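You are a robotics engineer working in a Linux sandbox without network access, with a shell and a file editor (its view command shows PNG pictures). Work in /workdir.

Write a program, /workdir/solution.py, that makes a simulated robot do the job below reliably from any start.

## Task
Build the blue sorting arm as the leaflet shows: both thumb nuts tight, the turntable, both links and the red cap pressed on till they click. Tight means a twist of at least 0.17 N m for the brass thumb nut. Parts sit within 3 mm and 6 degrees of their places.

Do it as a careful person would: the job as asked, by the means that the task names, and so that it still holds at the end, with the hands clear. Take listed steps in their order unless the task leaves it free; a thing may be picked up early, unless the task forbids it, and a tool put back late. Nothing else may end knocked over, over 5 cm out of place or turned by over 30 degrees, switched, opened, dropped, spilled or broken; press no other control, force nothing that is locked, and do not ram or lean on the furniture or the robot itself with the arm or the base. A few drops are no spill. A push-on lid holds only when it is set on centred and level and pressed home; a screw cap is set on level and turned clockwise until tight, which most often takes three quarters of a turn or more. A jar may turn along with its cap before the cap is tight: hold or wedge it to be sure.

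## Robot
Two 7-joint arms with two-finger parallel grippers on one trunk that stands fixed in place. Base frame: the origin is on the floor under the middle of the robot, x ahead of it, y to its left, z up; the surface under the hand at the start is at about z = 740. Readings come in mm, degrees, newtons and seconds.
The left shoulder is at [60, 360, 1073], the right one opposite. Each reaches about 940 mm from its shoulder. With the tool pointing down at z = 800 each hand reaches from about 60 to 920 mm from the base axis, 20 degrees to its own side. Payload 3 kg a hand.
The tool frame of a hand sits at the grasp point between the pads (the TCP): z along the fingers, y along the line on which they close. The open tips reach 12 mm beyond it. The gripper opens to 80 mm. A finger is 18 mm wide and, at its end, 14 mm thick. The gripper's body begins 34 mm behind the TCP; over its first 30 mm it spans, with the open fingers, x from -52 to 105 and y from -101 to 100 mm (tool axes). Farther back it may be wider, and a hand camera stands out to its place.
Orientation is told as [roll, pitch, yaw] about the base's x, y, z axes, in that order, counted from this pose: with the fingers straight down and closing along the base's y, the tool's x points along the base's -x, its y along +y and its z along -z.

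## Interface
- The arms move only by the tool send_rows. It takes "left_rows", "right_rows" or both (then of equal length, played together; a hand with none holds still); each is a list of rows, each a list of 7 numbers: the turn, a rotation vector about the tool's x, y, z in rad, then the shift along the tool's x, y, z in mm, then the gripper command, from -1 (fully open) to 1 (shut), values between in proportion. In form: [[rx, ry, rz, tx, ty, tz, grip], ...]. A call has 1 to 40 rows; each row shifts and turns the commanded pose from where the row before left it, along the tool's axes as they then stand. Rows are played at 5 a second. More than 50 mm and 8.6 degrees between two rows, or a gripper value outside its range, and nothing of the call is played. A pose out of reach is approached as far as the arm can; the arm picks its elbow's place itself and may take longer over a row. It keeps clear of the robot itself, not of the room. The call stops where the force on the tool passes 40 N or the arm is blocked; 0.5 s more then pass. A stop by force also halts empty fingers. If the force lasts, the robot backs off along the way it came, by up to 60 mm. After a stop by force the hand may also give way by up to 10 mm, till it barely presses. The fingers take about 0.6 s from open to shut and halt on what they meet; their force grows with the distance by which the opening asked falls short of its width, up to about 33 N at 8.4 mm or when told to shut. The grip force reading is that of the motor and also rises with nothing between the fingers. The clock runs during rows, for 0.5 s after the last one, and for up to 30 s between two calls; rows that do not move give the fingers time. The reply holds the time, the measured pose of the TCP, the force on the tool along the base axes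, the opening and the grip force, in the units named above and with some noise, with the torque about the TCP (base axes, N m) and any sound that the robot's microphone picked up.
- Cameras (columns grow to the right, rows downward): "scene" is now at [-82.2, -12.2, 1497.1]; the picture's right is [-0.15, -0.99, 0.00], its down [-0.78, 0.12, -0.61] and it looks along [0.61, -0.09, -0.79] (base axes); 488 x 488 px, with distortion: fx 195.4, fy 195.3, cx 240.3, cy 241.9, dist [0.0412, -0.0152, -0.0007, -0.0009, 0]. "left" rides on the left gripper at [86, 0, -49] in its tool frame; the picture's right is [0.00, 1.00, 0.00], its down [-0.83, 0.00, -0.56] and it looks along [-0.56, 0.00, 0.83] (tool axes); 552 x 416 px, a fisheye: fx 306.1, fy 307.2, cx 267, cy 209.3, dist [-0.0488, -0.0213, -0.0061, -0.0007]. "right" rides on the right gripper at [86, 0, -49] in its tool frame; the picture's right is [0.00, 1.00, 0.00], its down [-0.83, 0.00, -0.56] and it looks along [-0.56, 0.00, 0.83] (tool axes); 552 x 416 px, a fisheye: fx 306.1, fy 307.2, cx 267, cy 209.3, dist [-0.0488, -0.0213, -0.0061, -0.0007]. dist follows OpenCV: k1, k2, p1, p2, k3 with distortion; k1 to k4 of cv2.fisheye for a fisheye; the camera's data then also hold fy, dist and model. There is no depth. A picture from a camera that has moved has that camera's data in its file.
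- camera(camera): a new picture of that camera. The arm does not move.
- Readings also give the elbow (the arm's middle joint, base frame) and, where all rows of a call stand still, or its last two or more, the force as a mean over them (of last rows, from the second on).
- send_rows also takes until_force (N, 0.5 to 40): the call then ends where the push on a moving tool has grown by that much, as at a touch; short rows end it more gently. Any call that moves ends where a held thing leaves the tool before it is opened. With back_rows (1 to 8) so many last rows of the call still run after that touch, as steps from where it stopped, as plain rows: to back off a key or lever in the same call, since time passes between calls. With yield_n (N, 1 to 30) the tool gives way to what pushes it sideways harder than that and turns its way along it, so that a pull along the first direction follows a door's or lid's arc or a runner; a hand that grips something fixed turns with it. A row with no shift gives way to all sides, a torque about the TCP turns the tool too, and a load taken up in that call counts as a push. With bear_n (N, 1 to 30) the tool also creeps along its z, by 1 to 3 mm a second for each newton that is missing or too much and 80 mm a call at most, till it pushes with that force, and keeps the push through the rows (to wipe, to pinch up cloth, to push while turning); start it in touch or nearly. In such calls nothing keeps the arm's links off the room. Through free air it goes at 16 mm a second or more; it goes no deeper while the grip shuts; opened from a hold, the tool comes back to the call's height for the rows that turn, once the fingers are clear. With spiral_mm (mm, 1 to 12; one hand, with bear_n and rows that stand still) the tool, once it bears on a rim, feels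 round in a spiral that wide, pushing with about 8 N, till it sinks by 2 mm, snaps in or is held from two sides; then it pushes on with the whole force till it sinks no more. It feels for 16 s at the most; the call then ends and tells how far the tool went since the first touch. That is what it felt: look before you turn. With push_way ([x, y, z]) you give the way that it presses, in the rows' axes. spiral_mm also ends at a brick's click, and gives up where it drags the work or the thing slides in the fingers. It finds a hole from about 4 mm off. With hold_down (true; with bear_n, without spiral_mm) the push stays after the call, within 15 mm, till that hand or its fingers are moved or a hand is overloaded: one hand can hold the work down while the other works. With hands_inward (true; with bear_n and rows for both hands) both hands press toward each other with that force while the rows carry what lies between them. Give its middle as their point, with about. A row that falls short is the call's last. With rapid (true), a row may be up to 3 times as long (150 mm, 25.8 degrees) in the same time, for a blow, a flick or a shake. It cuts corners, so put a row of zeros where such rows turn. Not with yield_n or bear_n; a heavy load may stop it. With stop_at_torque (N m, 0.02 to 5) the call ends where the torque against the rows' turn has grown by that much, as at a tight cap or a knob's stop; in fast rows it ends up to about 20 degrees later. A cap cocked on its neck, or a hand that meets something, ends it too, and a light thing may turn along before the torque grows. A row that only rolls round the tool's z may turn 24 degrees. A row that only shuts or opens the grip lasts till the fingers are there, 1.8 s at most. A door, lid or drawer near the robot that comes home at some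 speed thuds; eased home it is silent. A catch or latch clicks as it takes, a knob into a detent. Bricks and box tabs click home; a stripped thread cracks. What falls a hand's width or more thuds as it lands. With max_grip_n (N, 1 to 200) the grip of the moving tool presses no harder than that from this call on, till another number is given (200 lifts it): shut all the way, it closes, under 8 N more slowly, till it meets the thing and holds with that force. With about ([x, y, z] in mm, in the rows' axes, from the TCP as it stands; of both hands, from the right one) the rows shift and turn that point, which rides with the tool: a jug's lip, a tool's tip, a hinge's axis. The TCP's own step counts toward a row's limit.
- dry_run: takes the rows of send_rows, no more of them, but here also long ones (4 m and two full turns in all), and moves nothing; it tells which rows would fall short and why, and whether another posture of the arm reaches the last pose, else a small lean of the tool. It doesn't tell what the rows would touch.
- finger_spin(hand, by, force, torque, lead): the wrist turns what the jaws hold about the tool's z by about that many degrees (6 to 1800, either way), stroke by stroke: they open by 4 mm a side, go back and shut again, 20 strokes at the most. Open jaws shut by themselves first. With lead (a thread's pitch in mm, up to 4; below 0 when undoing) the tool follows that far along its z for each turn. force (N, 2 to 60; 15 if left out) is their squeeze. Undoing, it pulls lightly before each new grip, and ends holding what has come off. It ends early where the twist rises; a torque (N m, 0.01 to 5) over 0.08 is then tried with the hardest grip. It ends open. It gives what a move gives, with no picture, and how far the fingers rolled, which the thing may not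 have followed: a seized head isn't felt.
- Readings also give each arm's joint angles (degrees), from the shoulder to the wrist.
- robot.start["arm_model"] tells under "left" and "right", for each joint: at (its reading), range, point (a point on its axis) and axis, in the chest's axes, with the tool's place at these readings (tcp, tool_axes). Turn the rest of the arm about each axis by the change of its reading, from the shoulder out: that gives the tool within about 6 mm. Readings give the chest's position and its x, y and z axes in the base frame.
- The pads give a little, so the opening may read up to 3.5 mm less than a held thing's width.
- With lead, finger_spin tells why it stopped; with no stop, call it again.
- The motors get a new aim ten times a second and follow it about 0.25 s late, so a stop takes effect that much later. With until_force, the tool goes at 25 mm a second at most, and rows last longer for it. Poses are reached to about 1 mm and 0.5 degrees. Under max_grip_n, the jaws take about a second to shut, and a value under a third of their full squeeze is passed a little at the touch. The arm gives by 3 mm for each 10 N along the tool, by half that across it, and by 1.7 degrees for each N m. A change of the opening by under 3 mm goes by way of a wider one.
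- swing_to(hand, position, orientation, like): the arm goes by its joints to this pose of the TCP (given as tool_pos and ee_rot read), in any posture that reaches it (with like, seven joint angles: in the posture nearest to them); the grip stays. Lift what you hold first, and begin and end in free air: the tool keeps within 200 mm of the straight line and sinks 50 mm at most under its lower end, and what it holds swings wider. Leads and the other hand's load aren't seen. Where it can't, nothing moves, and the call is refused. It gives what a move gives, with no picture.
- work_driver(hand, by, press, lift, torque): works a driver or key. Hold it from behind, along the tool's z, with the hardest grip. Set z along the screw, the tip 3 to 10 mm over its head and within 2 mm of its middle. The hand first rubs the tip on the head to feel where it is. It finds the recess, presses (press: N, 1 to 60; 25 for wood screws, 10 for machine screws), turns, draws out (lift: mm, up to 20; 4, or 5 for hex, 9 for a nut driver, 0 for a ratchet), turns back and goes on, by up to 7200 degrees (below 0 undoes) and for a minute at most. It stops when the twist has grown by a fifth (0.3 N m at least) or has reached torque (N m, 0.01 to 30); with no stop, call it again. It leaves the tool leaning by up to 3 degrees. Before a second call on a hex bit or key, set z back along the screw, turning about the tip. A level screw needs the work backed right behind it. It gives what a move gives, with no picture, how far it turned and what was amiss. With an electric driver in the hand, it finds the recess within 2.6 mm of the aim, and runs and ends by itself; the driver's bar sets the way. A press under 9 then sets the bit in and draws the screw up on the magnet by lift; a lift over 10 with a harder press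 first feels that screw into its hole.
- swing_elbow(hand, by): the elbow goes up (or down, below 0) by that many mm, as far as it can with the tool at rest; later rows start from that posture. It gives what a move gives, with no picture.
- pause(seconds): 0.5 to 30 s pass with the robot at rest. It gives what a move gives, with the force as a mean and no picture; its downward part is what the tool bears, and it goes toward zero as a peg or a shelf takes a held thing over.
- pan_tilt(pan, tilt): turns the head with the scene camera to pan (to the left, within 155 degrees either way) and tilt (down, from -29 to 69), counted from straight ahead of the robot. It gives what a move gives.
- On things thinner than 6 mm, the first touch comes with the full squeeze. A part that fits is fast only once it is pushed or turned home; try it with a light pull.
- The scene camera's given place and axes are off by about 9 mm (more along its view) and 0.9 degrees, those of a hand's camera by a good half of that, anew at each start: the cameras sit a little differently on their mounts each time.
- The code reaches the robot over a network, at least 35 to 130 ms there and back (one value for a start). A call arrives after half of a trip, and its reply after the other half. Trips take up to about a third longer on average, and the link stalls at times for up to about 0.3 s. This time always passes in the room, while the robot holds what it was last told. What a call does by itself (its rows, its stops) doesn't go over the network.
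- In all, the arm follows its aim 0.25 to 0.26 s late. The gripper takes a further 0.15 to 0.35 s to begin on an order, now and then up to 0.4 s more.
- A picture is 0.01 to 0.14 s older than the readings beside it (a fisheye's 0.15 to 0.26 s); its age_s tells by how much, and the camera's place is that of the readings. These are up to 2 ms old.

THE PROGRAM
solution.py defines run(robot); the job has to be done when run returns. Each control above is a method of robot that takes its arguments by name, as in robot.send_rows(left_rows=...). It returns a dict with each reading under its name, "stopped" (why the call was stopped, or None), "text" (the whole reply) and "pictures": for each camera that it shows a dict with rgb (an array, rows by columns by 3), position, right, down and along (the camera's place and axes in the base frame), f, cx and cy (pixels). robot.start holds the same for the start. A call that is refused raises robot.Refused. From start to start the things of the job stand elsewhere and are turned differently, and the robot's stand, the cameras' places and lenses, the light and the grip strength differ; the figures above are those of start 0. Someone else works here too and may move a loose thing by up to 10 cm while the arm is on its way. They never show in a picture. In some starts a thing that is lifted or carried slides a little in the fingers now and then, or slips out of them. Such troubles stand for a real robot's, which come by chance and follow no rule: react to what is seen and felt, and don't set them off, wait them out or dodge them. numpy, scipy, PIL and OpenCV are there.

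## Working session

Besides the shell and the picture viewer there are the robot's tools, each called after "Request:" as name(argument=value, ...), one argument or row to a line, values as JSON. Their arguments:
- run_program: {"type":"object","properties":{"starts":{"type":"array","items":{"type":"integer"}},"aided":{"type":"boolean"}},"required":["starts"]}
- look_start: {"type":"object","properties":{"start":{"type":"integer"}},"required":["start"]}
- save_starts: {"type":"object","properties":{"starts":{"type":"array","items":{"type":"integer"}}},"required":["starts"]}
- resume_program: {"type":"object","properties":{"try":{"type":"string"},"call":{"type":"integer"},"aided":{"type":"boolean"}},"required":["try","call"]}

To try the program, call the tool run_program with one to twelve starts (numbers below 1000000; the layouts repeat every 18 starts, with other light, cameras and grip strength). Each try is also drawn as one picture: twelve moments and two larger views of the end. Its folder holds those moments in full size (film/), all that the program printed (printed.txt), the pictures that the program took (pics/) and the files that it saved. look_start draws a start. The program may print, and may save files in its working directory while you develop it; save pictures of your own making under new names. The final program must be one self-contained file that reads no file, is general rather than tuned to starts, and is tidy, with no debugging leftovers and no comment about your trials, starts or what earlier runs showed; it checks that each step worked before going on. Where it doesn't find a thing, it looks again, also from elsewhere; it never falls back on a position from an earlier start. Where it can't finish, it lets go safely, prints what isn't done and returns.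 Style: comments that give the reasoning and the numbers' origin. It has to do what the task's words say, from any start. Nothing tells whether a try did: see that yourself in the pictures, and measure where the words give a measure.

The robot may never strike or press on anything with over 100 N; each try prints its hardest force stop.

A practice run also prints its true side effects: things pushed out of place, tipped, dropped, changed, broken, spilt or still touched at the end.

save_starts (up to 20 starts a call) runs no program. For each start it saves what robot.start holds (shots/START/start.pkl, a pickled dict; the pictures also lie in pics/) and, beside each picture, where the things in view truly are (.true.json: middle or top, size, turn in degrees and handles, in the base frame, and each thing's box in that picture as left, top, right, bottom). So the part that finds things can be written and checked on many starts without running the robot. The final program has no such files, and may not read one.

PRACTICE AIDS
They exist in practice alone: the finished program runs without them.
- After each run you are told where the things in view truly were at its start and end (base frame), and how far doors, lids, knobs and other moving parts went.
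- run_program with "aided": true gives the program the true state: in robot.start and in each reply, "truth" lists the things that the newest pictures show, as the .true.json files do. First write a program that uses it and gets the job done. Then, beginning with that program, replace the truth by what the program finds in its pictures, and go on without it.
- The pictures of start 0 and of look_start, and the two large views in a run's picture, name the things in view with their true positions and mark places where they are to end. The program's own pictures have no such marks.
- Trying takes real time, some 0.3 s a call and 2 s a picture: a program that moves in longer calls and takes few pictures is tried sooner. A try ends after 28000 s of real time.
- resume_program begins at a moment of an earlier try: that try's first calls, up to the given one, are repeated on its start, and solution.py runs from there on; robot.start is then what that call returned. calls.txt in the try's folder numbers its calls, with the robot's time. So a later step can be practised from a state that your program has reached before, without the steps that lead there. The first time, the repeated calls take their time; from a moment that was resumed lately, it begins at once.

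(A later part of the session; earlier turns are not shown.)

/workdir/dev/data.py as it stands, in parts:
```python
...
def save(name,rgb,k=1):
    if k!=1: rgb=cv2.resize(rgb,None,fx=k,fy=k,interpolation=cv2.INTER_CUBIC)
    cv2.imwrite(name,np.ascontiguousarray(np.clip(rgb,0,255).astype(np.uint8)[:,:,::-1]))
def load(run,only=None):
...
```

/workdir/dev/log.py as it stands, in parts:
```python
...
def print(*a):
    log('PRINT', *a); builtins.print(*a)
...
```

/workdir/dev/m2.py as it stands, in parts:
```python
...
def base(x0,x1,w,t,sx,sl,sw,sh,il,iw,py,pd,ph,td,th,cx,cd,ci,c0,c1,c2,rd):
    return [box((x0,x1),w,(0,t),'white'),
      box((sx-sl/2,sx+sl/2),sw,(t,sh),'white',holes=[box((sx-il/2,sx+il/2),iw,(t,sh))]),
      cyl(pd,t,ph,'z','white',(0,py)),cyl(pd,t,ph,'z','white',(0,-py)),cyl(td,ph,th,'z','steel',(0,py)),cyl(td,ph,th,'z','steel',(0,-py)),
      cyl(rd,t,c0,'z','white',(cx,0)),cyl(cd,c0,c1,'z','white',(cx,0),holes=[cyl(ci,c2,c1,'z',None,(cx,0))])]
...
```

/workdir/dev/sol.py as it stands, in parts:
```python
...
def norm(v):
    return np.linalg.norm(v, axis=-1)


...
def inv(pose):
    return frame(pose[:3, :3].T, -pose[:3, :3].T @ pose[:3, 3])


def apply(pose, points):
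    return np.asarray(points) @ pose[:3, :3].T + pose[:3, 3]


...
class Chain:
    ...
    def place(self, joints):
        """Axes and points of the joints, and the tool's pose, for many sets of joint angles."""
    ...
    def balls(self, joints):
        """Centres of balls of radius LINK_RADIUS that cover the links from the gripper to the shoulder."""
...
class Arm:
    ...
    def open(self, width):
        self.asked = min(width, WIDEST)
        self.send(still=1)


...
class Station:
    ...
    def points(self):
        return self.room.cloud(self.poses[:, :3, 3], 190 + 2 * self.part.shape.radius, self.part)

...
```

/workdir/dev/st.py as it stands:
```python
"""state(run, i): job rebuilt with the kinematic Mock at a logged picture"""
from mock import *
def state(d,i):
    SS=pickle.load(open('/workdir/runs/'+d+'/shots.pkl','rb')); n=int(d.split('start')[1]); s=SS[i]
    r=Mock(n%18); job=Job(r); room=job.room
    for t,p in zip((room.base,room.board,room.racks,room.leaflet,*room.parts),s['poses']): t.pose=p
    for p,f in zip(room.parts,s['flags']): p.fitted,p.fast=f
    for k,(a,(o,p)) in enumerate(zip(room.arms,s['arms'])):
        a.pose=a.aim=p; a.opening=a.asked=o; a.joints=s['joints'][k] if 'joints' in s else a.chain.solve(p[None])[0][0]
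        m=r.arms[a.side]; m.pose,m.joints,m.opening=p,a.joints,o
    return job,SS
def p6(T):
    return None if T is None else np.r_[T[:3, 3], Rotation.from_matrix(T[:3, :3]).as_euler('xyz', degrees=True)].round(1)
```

View /workdir/runs/033_start64/film.png

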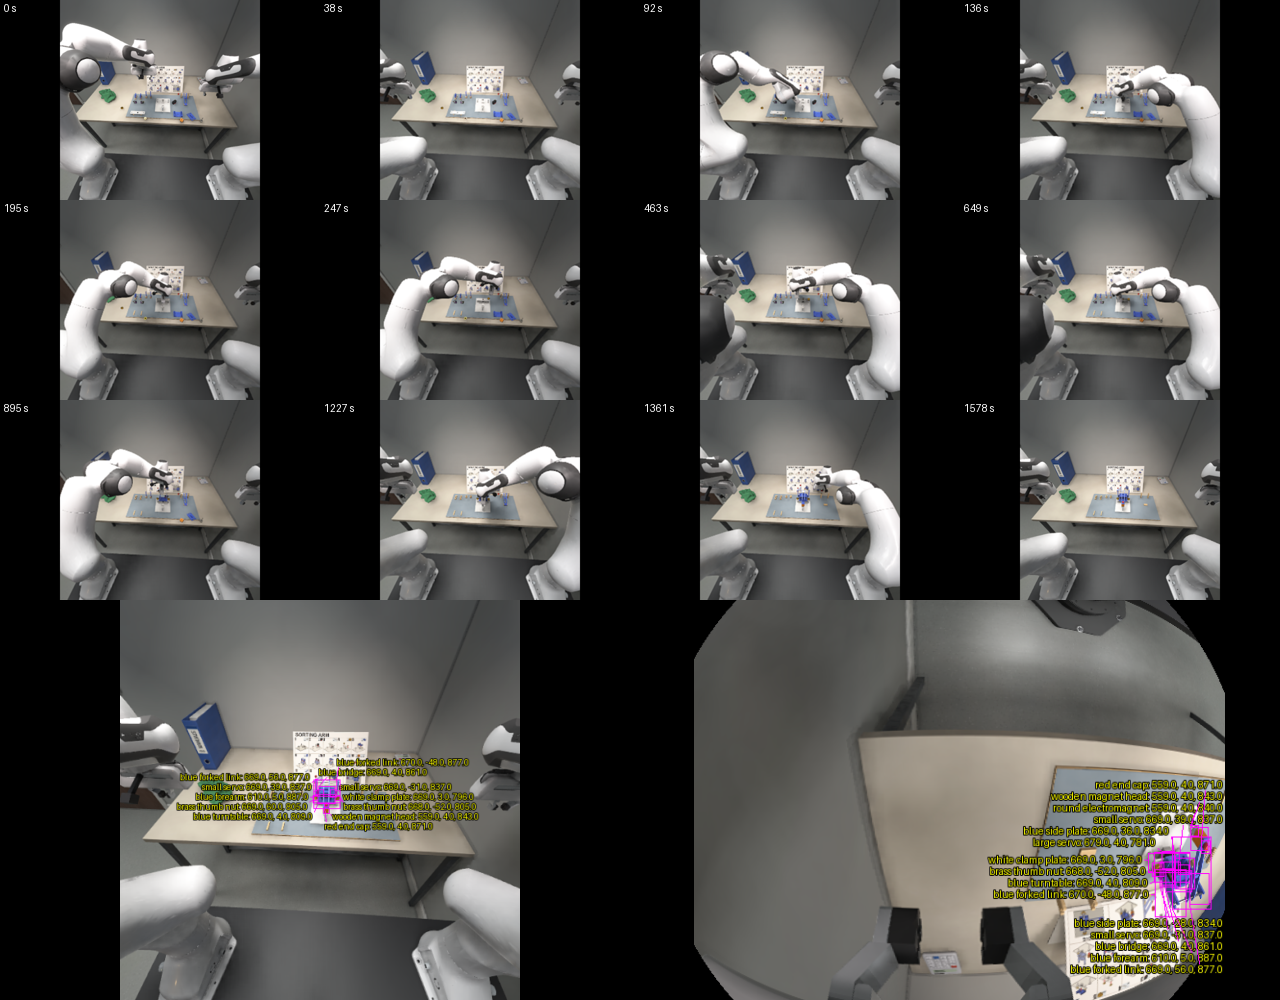

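```bash
cd /workdir/dev; export OMP_NUM_THREADS=1 OPENBLAS_NUM_THREADS=1; cat > t64.py <<'E'
from st import *
np.set_printoptions(precision=2)
job,SS=state('033_start64',131); room=job.room; a=room.arms[1]; c=a.chain
q=np.radians([[-16,50,1,87,51,58,40]]); ax,pts,T=c.place(q)
print('base',p6(room.base.pose)); print(np.c_[pts[0].round(),ax[0]]); print(T[0]); print('wrist in tool',c.wrist, apply(inv(T[0]),pts[0]).round())
print(c.balls(q)[0].round())
ax,pts,T=c.place(room.arms[0].chain.zero[None]); 
for A in room.arms: print(np.c_[A.chain.points.round(),A.chain.axes])
E
python3 t64.py; cd ..; python3 - <<'E'
from PIL import Image
ims=[Image.open(f'runs/033_start64/film/{n}.png').convert('RGB') for n in ('00_0s','10_1361s','09_1227s','05_247s')]
print(ims[0].size)
w,h=ims[0].size
W=Image.new('RGB',(1200,1000))
bx=[(0,0.05,0.55,0.5),(0.45,0.25,1,0.7),(0.45,0.2,1,0.65),(0.1,0.2,0.65,0.65)]
for i,(im,b) in enumerate(zip(ims,bx)): W.paste(im.crop((int(b[0]*w),int(b[1]*h),int(b[2]*w),int(b[3]*h))).resize((600,500),Image.LANCZOS),((i%2)*600,(i//2)*500))
W.save('v/a64.png')
E
```

```text
base [668.7   4.2 748.2  -0.2  -0.3  -0.3]
[[  60.   -360.   1073.      0.      0.      1.  ]
 [  60.   -360.   1073.      0.28    0.96    0.  ]
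 [ 293.   -427.   1276.      0.74   -0.21    0.64]
 [ 344.   -440.   1213.      0.26    0.96    0.01]
 [ 656.   -522.    988.      0.66   -0.17   -0.73]
 [ 656.   -522.    988.      0.71    0.45    0.54]
 [ 732.   -506.    874.      0.15    0.65   -0.74]]
[[  -0.07    0.99    0.15  746.89]
 [   0.76   -0.05    0.65 -440.6 ]
 [   0.65    0.16   -0.74  799.66]
 [   0.      0.      0.      1.  ]]
wrist in tool [   0.01    0.   -100.  ] [[ 285. -639. -253.]
 [ 285. -639. -253.]
 [ 351. -374. -412.]
 [ 297. -333. -366.]
 [  67.  -57. -207.]
 [  67.  -57. -207.]
 [   0.   -0. -100.]]
[[ 728. -522.  892.]
 [ 730. -514.  883.]
 [ 732. -506.  874.]
 [ 694. -514.  931.]
 [ 656. -522.  988.]
 [ 604. -508. 1026.]
 [ 552. -495. 1063.]
 [ 500. -481. 1101.]
 [ 448. -467. 1138.]
 [ 396. -454. 1175.]
 [ 344. -440. 1213.]
 [ 273. -420. 1178.]
 [ 202. -400. 1143.]
 [ 131. -380. 1108.]]
[[  60.    360.   1073.      0.      0.     -1.  ]
 [  60.    360.   1073.      0.36    0.93    0.  ]
 [  58.    361.   1389.      0.01   -0.     -1.  ]
 [ 131.    322.   1390.      0.47    0.88    0.  ]
 [ 435.    162.   1200.     -0.67    0.35    0.66]
 [ 435.    162.   1200.      0.47    0.89    0.  ]
 [ 513.    121.   1093.      0.      0.      1.  ]]
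[[  60.   -360.   1073.      0.      0.      1.  ]
 [  60.   -360.   1073.     -0.1     0.99    0.  ]
 [  21.   -364.   1386.     -0.12   -0.01    0.99]
 [ 101.   -347.   1397.     -0.2     0.98   -0.01]
 [ 458.   -276.   1250.      0.81    0.16   -0.56]
 [ 458.   -276.   1250.     -0.19    0.98    0.  ]
 [ 544.   -258.   1143.     -0.     -0.     -1.  ]]
(640, 400)
```

View /workdir/v/a64.png

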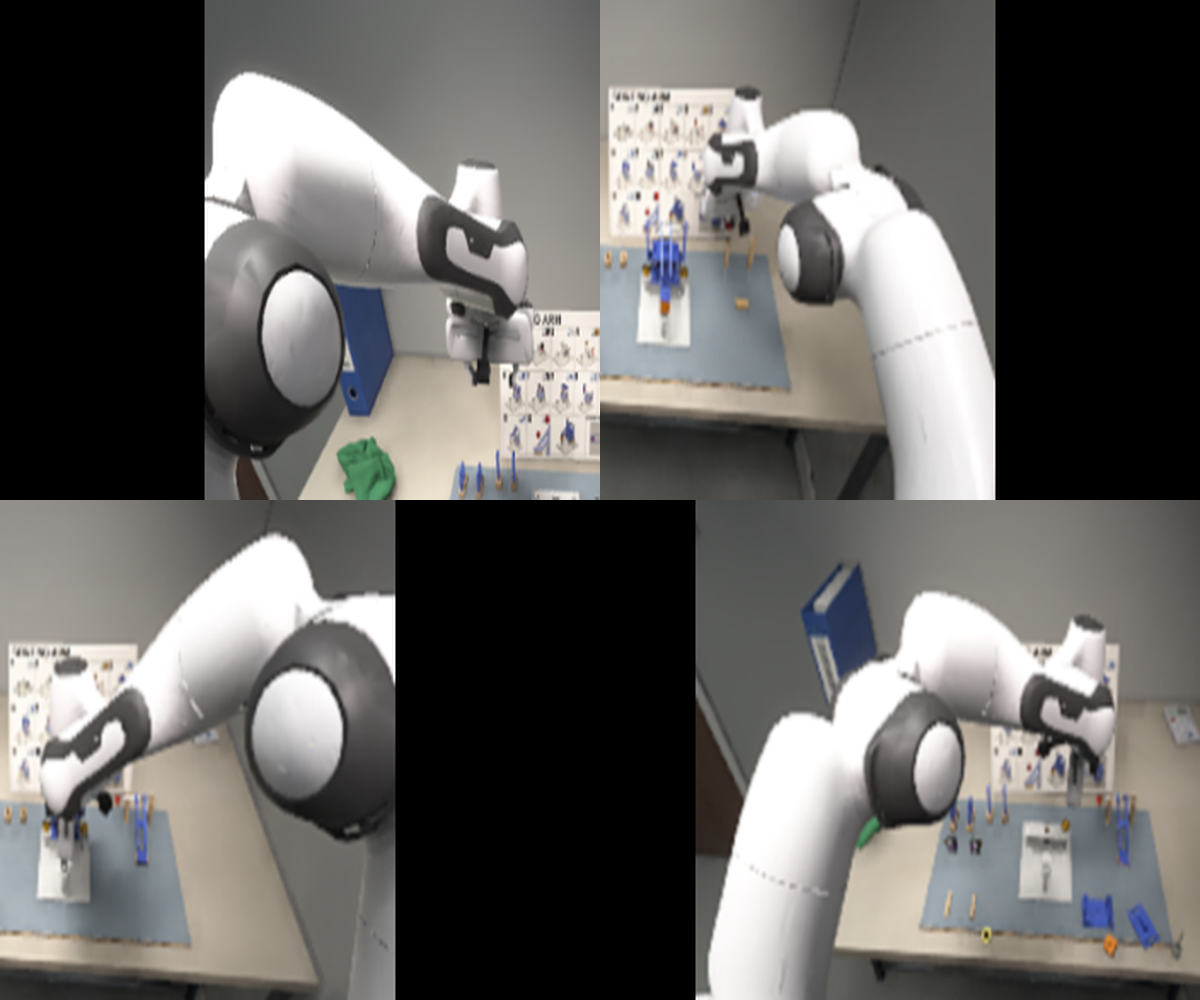

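```bash
cd /workdir; grep -E "verify|==|by|spiral|bear|PRINT" runs/033_start68/log.txt | cut -c1-210 | sed -n 1,48p; echo; grep -E "verify" runs/033_start61/log.txt | sed 's/.*base//' | tr '\n' ' '
```

```text
[  59.4] == large servo #45
[ 104.4] PRINT large servo: the right hand has no clear way there
[ 104.4] == large servo #53
[ 137.1]       #74 {'bear_n': 6} [729.1 -44.7 802.2] F [-0.3  0.8  5.1] o 19.4   
[ 140.9]       #75 {'bear_n': 6, 'spiral_mm': 3} [730.5 -44.9 789.1] F [-0.9  0.6  0.8] o 19.4 stopped in row 4 (left hand): it sank and bears again, or is held from  
[ 150.6]   verify v20 True 0.75 [ 0.   0.  -0.5  0.3  0.6  0.1] err [-0.1  0.1 -1.5] tilt 1/0 yaw 0/0 base [719.6 -44.8   0.1]
[ 150.6] == clamp plate #84
[ 186.1]       #107 {'bear_n': 6} [719.4 -46.4 810.7] F [-0.6  0.2  2.4] o 35.5   
[ 188.7]       #109 {'bear_n': 6} [719.1 -46.4 810.7] F [0.7 1.  6.6] o 35.5   
[ 194.7]       #110 {'bear_n': 6, 'spiral_mm': 3} [719.2 -45.  807.3] F [1.6 0.5 0.9] o 35.5 stopped in row 4 (left hand): it sank and bears again, or is held from  
[ 204.6]   verify v26 True 0.83 [-0.2  0.7  0.4  0.2 -0.4 -0. ] err [ 0.4 -0.2 -0.8] tilt 0/0 yaw 0/0 base [719.5 -44.8   0.1]
[ 204.6] == left thumb nut #119
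[ 237.7]       #141 {'bear_n': 6} [720.3  11.1 822.6] F [-1.3  2.4  0.7] o 22.9   
[ 252.2]       #142 {'bear_n': 6, 'spiral_mm': 3} [715.5  15.8 818.2] F [ 0.7  0.2 -0.5] o 22.7 stopped in row 4 (left hand): it sank and bears again, or is held from  
[ 260.8]   verify v32 True 0.88 [ 0.3  0.4  6.6 -0.4 -0.2  0. ] err [-0.2  0.   0.2] tilt 0/0 yaw 2/188 base [717.6 -40.3   2.1]
[ 335.2]       #160 {'by': 1080} [715.4  15.7 815.5] F [-0.2  1.  -0.1] o 38.2   1050.0
[ 394.6]       #161 {'by': 1080} [715.6  15.7 813.7] F [-0.2 -0.8 -0.2] o 35.7   900.0
[ 429.0]       #162 {'by': 1080} [715.5  15.5 812.6] F [ 0.  -0.1 -0.7] o 35.7 the twist at the wrist rose to the torque asked for  249.0
[ 436.5]   verify v35 True 0.83 [ 0.4  0.3  0.5 -1.1 -0.3  0. ] err [0.6 0.2 0.1] tilt 1/0 yaw 2/165 base [717.3 -40.1   2.1]
[ 436.5] == right thumb nut #169
[ 488.8]   verify v41 True 0.77 [ 1.  -0.4  7.3 -2.6 -2.8  0. ] err [ 0.5 -0.6  0.6] tilt 4/0 yaw 2/-39 base [717.  -40.5   1.9]
[ 572.8]       #213 {'by': 1080} [719.3 -96.9 816.9] F [-0.7  0.7 -0.5] o 37.7   1060.0
[ 632.1]       #214 {'by': 1080} [718.9 -96.3 814.5] F [ 0.   0.7 -0.6] o 35.7   900.0
[ 666.1]       #215 {'by': 1080} [719.  -97.2 813.9] F [ 0.4  0.3 -0.2] o 35.7 the twist at the wrist rose to the torque asked for  223.0
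[ 674.3]   verify v44 True 0.83 [ 0.   0.2 -0.1 -0.  -0.9  0. ] err [-0.4  0.4 -0.9] tilt 1/0 yaw 2/-66 base [716.9 -40.7   1.8]
[ 674.3] == turntable #222
[ 710.6]       #245 {'bear_n': 8} [717.8 -41.  811.6] F [-3.9 -1.6  8.4] o 55.4  HEARD snap 
[ 723.1]   verify v50 True 0.83 [ 0.9 -0.2  0.4 -0.  -0.2 -0.2] err [-0.5 -0.1 -0.4] tilt 0/0 yaw 1/182 base [716.7 -40.9   1.7]
[ 723.1] == right side plate #256
[ 744.4] PRINT right side plate: the left side plate is not where it was
[ 744.4] == right side plate #269
[ 819.9]   verify v64 True 0.72 [ 1.8 -0.1 -0.8  0.  -0.5  0.2] err [ 0.4 -0.5 -1.7] tilt 1/0 yaw 2/2 base [716.9 -40.4   2. ]
[ 819.9] == left side plate #315
[ 859.1]       #341 {'bear_n': 6} [716.6  -9.5 846.8] F [-1.   0.4 -0.7] o 47.8   
[ 869.8]   verify v70 True 0.69 [ 1.2  0.4  1.5 -0.  -0.3 -0.2] err [-0.5  0.9  0.5] tilt 0/0 yaw 2/2 base [716.7 -40.5   1.9]
[ 869.8] == right small servo #351
[ 919.5]   verify v76 True 0.81 [-1.1  1.3  0.7  0.7  0.3  0.2] err [-0.4 -0.1  0.2] tilt 1/90 yaw -178/92 base [716.4 -40.5   1.9]
[ 919.5] == left small servo #384
[ 967.9]   verify v82 True 0.79 [-0.6 -0.5  0.9 -0.4  1.1  0.7] err [0.1 0.2 0.3] tilt 1/90 yaw 3/-87 base [716.8 -40.8   2. ]
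[ 967.9] == bridge #415
[1016.9]   verify v88 True 0.87 [ 1.2 -0.6  1.3 -0.  -0.3  0.7] err [-0.1 -0.5 -0.1] tilt 0/0 yaw 3/183 base [716.8 -40.9   1.8]
[1016.9] == right link #449
[1040.8] PRINT right link: the left link is not where it was
[1040.8] == right link #460
[1132.9]   verify v103 True 0.87 [ 0.7 -0.8  0.5  1.   0.   2. ] err [-0.5  0.5 -0.4] tilt 1/91 yaw 4/93 base [716.4 -40.7   1.9]
[1132.9] == left link #520
[1198.1]   verify v110 True 0.89 [-0.   0.7  0.7  0.   0.   2.1] err [-0.4  0.4 -0.2] tilt 0/90 yaw 4/-86 base [716.6 -40.6   2. ]
[1198.1] == electromagnet #567

 [519.4  55.4   0.1]  [519.5  55.2   0. ]  [519.8  55.1   0. ]  [518.9  57.7   1.2]  [518.2  57.9   1.1]  [517.9  57.3   1. ]  [518.   57.2   1.1]  [518.   57.3   1. ]  [518.1  56.7   0.9]  [517.7  56.8   0.9]  [517.8  56.5   1. ]  [517.8  57.    1. ]  [517.7  57.    1.1]  [517.3  56.8   1.1]  [518.   56.8   1. ]  [517.7  57.    1. ]  [517.5  57.3   0.7]  [518.6  57.1   0.9] 
```

```bash
cd /workdir; sed -n '/== right side plate/,/== left side plate/p' runs/033_start68/log.txt | cut -c1-190 | head -20;  sed -n '/== right link/,/== left link/p' runs/033_start68/log.txt | cut -c1-190 | head -12; grep -A8 "right thumb nut #194" runs/033_start61/log.txt >/dev/null; sed -n '/== left thumb nut/,/== right thumb/p' runs/033_start61/log.txt | cut -c1-190 | head -22
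```

```text
[ 723.1] == right side plate #256
[ 740.0]   measure v52 right side plate True 0.64 [779.9 200.2 748.5  -0.    0.   -0.2] err [-0.1  0.2 -0.7] tilt 0/0 yaw -0/0
[ 740.0]   take left w 48.0 tcp [-0.  0. 44.] tilt 0 yaw -90 cost 1.9 home
[ 744.4]       shown left side plate 0.30 461
[ 744.4]       shown right small servo 0.42 487
[ 744.4]       shown left small servo 0.33 656
[ 744.4]       shown right link 0.48 189
[ 744.4]       shown left link 0.24 366
[ 744.4] PRINT right side plate: the left side plate is not where it was
[ 744.4] == right side plate #269
[ 744.4]   find [('left side plate', array([766.6, 262. , 778.3]))]
[ 764.5]   measure v58 left side plate True 0.72 [779.8 255.6 748.5   0.   -0.  179.9] err [-0.2  0.6 -0.7] tilt 0/0 yaw 180/0
[ 773.6]   measure v60 right side plate True 0.74 [779.5 200.1 748.5   0.   -0.    0.2] err [-0.5  0.1 -0.8] tilt 0/0 yaw 0/0
[ 773.6]   take left w 48.0 tcp [ 0.  0. 44.] tilt 0 yaw -90 cost 1.9 home
[ 786.3]       shown right small servo 0.41 490
[ 786.3]       shown left small servo 0.33 661
[ 786.3]       shown right link 0.44 190
[ 786.3]       shown left link 0.24 368
[ 798.4]   taken o 47.5 miss [-0.  -0.  -0.4  0.  -0.1  0. ]
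[ 801.9]   hold v62 [0.72, 0.72]  change [ 0.   0.3 -1.6  0.  -0.5  0.1] err [0.6 0.3 0.8] tilt 1/0 yaw 1/2
[1016.9] == right link #449
[1029.2]   measure v90 right link True 0.61 [789.4  90.4 748.4   0.3   0.2   1.6] err [-5.5  0.2 -0.6] tilt 0/90 yaw 2/90
[1029.2]   take left w 6.0 tcp [-0. -0. 60.] tilt 15 yaw 1 cost 3.5 home
[1040.8]       shown left link 0.12 491
[1040.8] PRINT right link: the left link is not where it was
[1040.8] == right link #460
[1040.8]   find [('left link', array([786.5, 148.1, 791.5]))]
[1050.5]       swing left True [  20.   33.    0.  100.  -23.   34. -122.] 
[1066.0]   measure v96 left link True 0.32 [794.4 143.6 747.5   0.   -0.6  21.3] err [-1.   3.4 -1.5] tilt 1/90 yaw 21/-90
[1073.3]   measure v98 right link True 0.49 [793.   92.2 747.2   1.    0.8   0.4] err [-1.5  1.5 -1.8] tilt 1/90 yaw 0/90
[1073.3]   take left w 6.0 tcp [ 0. -0. 60.] tilt 14 yaw 0 cost 3.2 home
[1091.6]   taken o 5.7 miss [-0.2 -0.   0.3 -0.  -0.   0. ]
[ 235.1] == left thumb nut #144
[ 241.1]   measure v30 left thumb nut True 0.65 [314.6 101.1 751.2 180.   89.6   1.6] err [ 0.5 -0.1 -0.9] tilt 90/90 yaw 2/2
[ 241.1]   take right w 24.5 tcp [-5.7  0.  15.1] tilt 45 yaw -178 cost 5.1 home
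[ 258.6]   taken o 22.6 miss [-0.3 -0.  -0.2 -0.  -0.3  0. ]
[ 263.7]   hold v32 [0.73, 0.74]  change [-0.4 -0.1  0.4  0.1 -2.  -0.1] err [-0.9  0.4  0.2] tilt 2/0 yaw 150/262
[ 263.7]   seat at [519.5 111.2 804.    0.    0.  150. ] tilt 45 #162
[ 272.3]       #167 {'until_force': 3} [524.5 108.6 818.6] F [-0.1  0.6 -0.6] o 22.6 stopped in row 7 (right hand): touch  
[ 272.3]   seated short -0.3  [ 0.3 -0.3 -0.3 -0.   0.4 -0.1]
[ 288.6]   verify v34 True 0.89 [ 0.4  0.5  6.4  0.  -1.   0. ] err [ 0.1  0.5 -0.5] tilt 1/0 yaw 0/262 base [519.8  55.1   0. ]
[ 362.6]       #185 {'by': 1080} [519.3 111.7 813.5] F [0.6 0.2 1. ] o 38.0   1070.0
[ 423.7]       #186 {'by': 1080} [518.7 113.  811.3] F [-0.6  0.8 -0.5] o 37.9   900.0
[ 456.2]       #187 {'by': np.float64(360.0)} [517.3 113.8 810.6] F [ 0.2 -0.4 -0.6] o 35.6 the twist at the wrist rose to the torque asked for  184.0
[ 464.7]   verify v37 True 0.85 [-0.2 -0.5 -0.4 -1.  -0.2 -0. ] err [ 0.6 -0.8 -1.4] tilt 1/0 yaw 1/240 base [518.9  57.7   1.2]
[ 464.7] == right thumb nut #194
```

```bash
cd /workdir/dev; python3 - <<'E'
import pickle,glob,numpy as np
np.set_printoptions(suppress=True,precision=1,linewidth=200)
for d in sorted(glob.glob('/workdir/runs/0[23][0-9]_*')):
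    try: S=pickle.load(open(d+'/shots.pkl','rb'))
    except Exception: continue
    S=[s for s in S[14:] if s.get('poses') and s['poses'][0] is not None]
    if not S: continue
    B0=S[0]['poses'][0]; dd=[np.linalg.norm((s['poses'][0]-B0)[:2,3]) for s in S]
    if max(dd)>2.5:
        i=int(np.argmax(np.array(dd)>2.5)); Bn=np.round((B0[:2,3]-[20,5])/50)*50+[20,5]
        L=[(np.array(t['centre'][:2])-Bn).tolist() for s in S[i:i+40] for t in (s['truth'] or []) if 'link' in t['name'] and t['centre'][2]<800]
        print(d[-11:],'base moved',(S[int(np.argmax(dd))]['poses'][0]-B0)[:2,3],'links rel nominal',sorted(set(map(tuple,L)))[:4])
E
```

```text
028_start21 base moved [-1.5  7.8] links rel nominal [(74.0, 137.0), (74.0, 138.0), (75.0, 137.0), (75.0, 138.0)]
028_start25 base moved [-1.3  3.1] links rel nominal [(75.0, 135.0), (75.0, 136.0), (75.0, 186.0), (75.0, 187.0)]
028_start28 base moved [-1.4 -2.4] links rel nominal []
028_start29 base moved [-2.1 -1.6] links rel nominal [(-72.0, 455.0), (75.0, 185.0)]
028_start35 base moved [-1.1 -3.1] links rel nominal [(75.0, 183.0), (75.0, 184.0)]
033_start59 base moved [-2.1 -1.5] links rel nominal []
033_start61 base moved [-1.5  2.7] links rel nominal [(75.0, 135.0), (75.0, 185.0)]
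033_start68 base moved [-3.4  4.2] links rel nominal [(75.0, 135.0), (75.0, 185.0)]
033_start70 base moved [-2.7  0.3] links rel nominal [(75.0, 135.0), (75.0, 185.0)]
```

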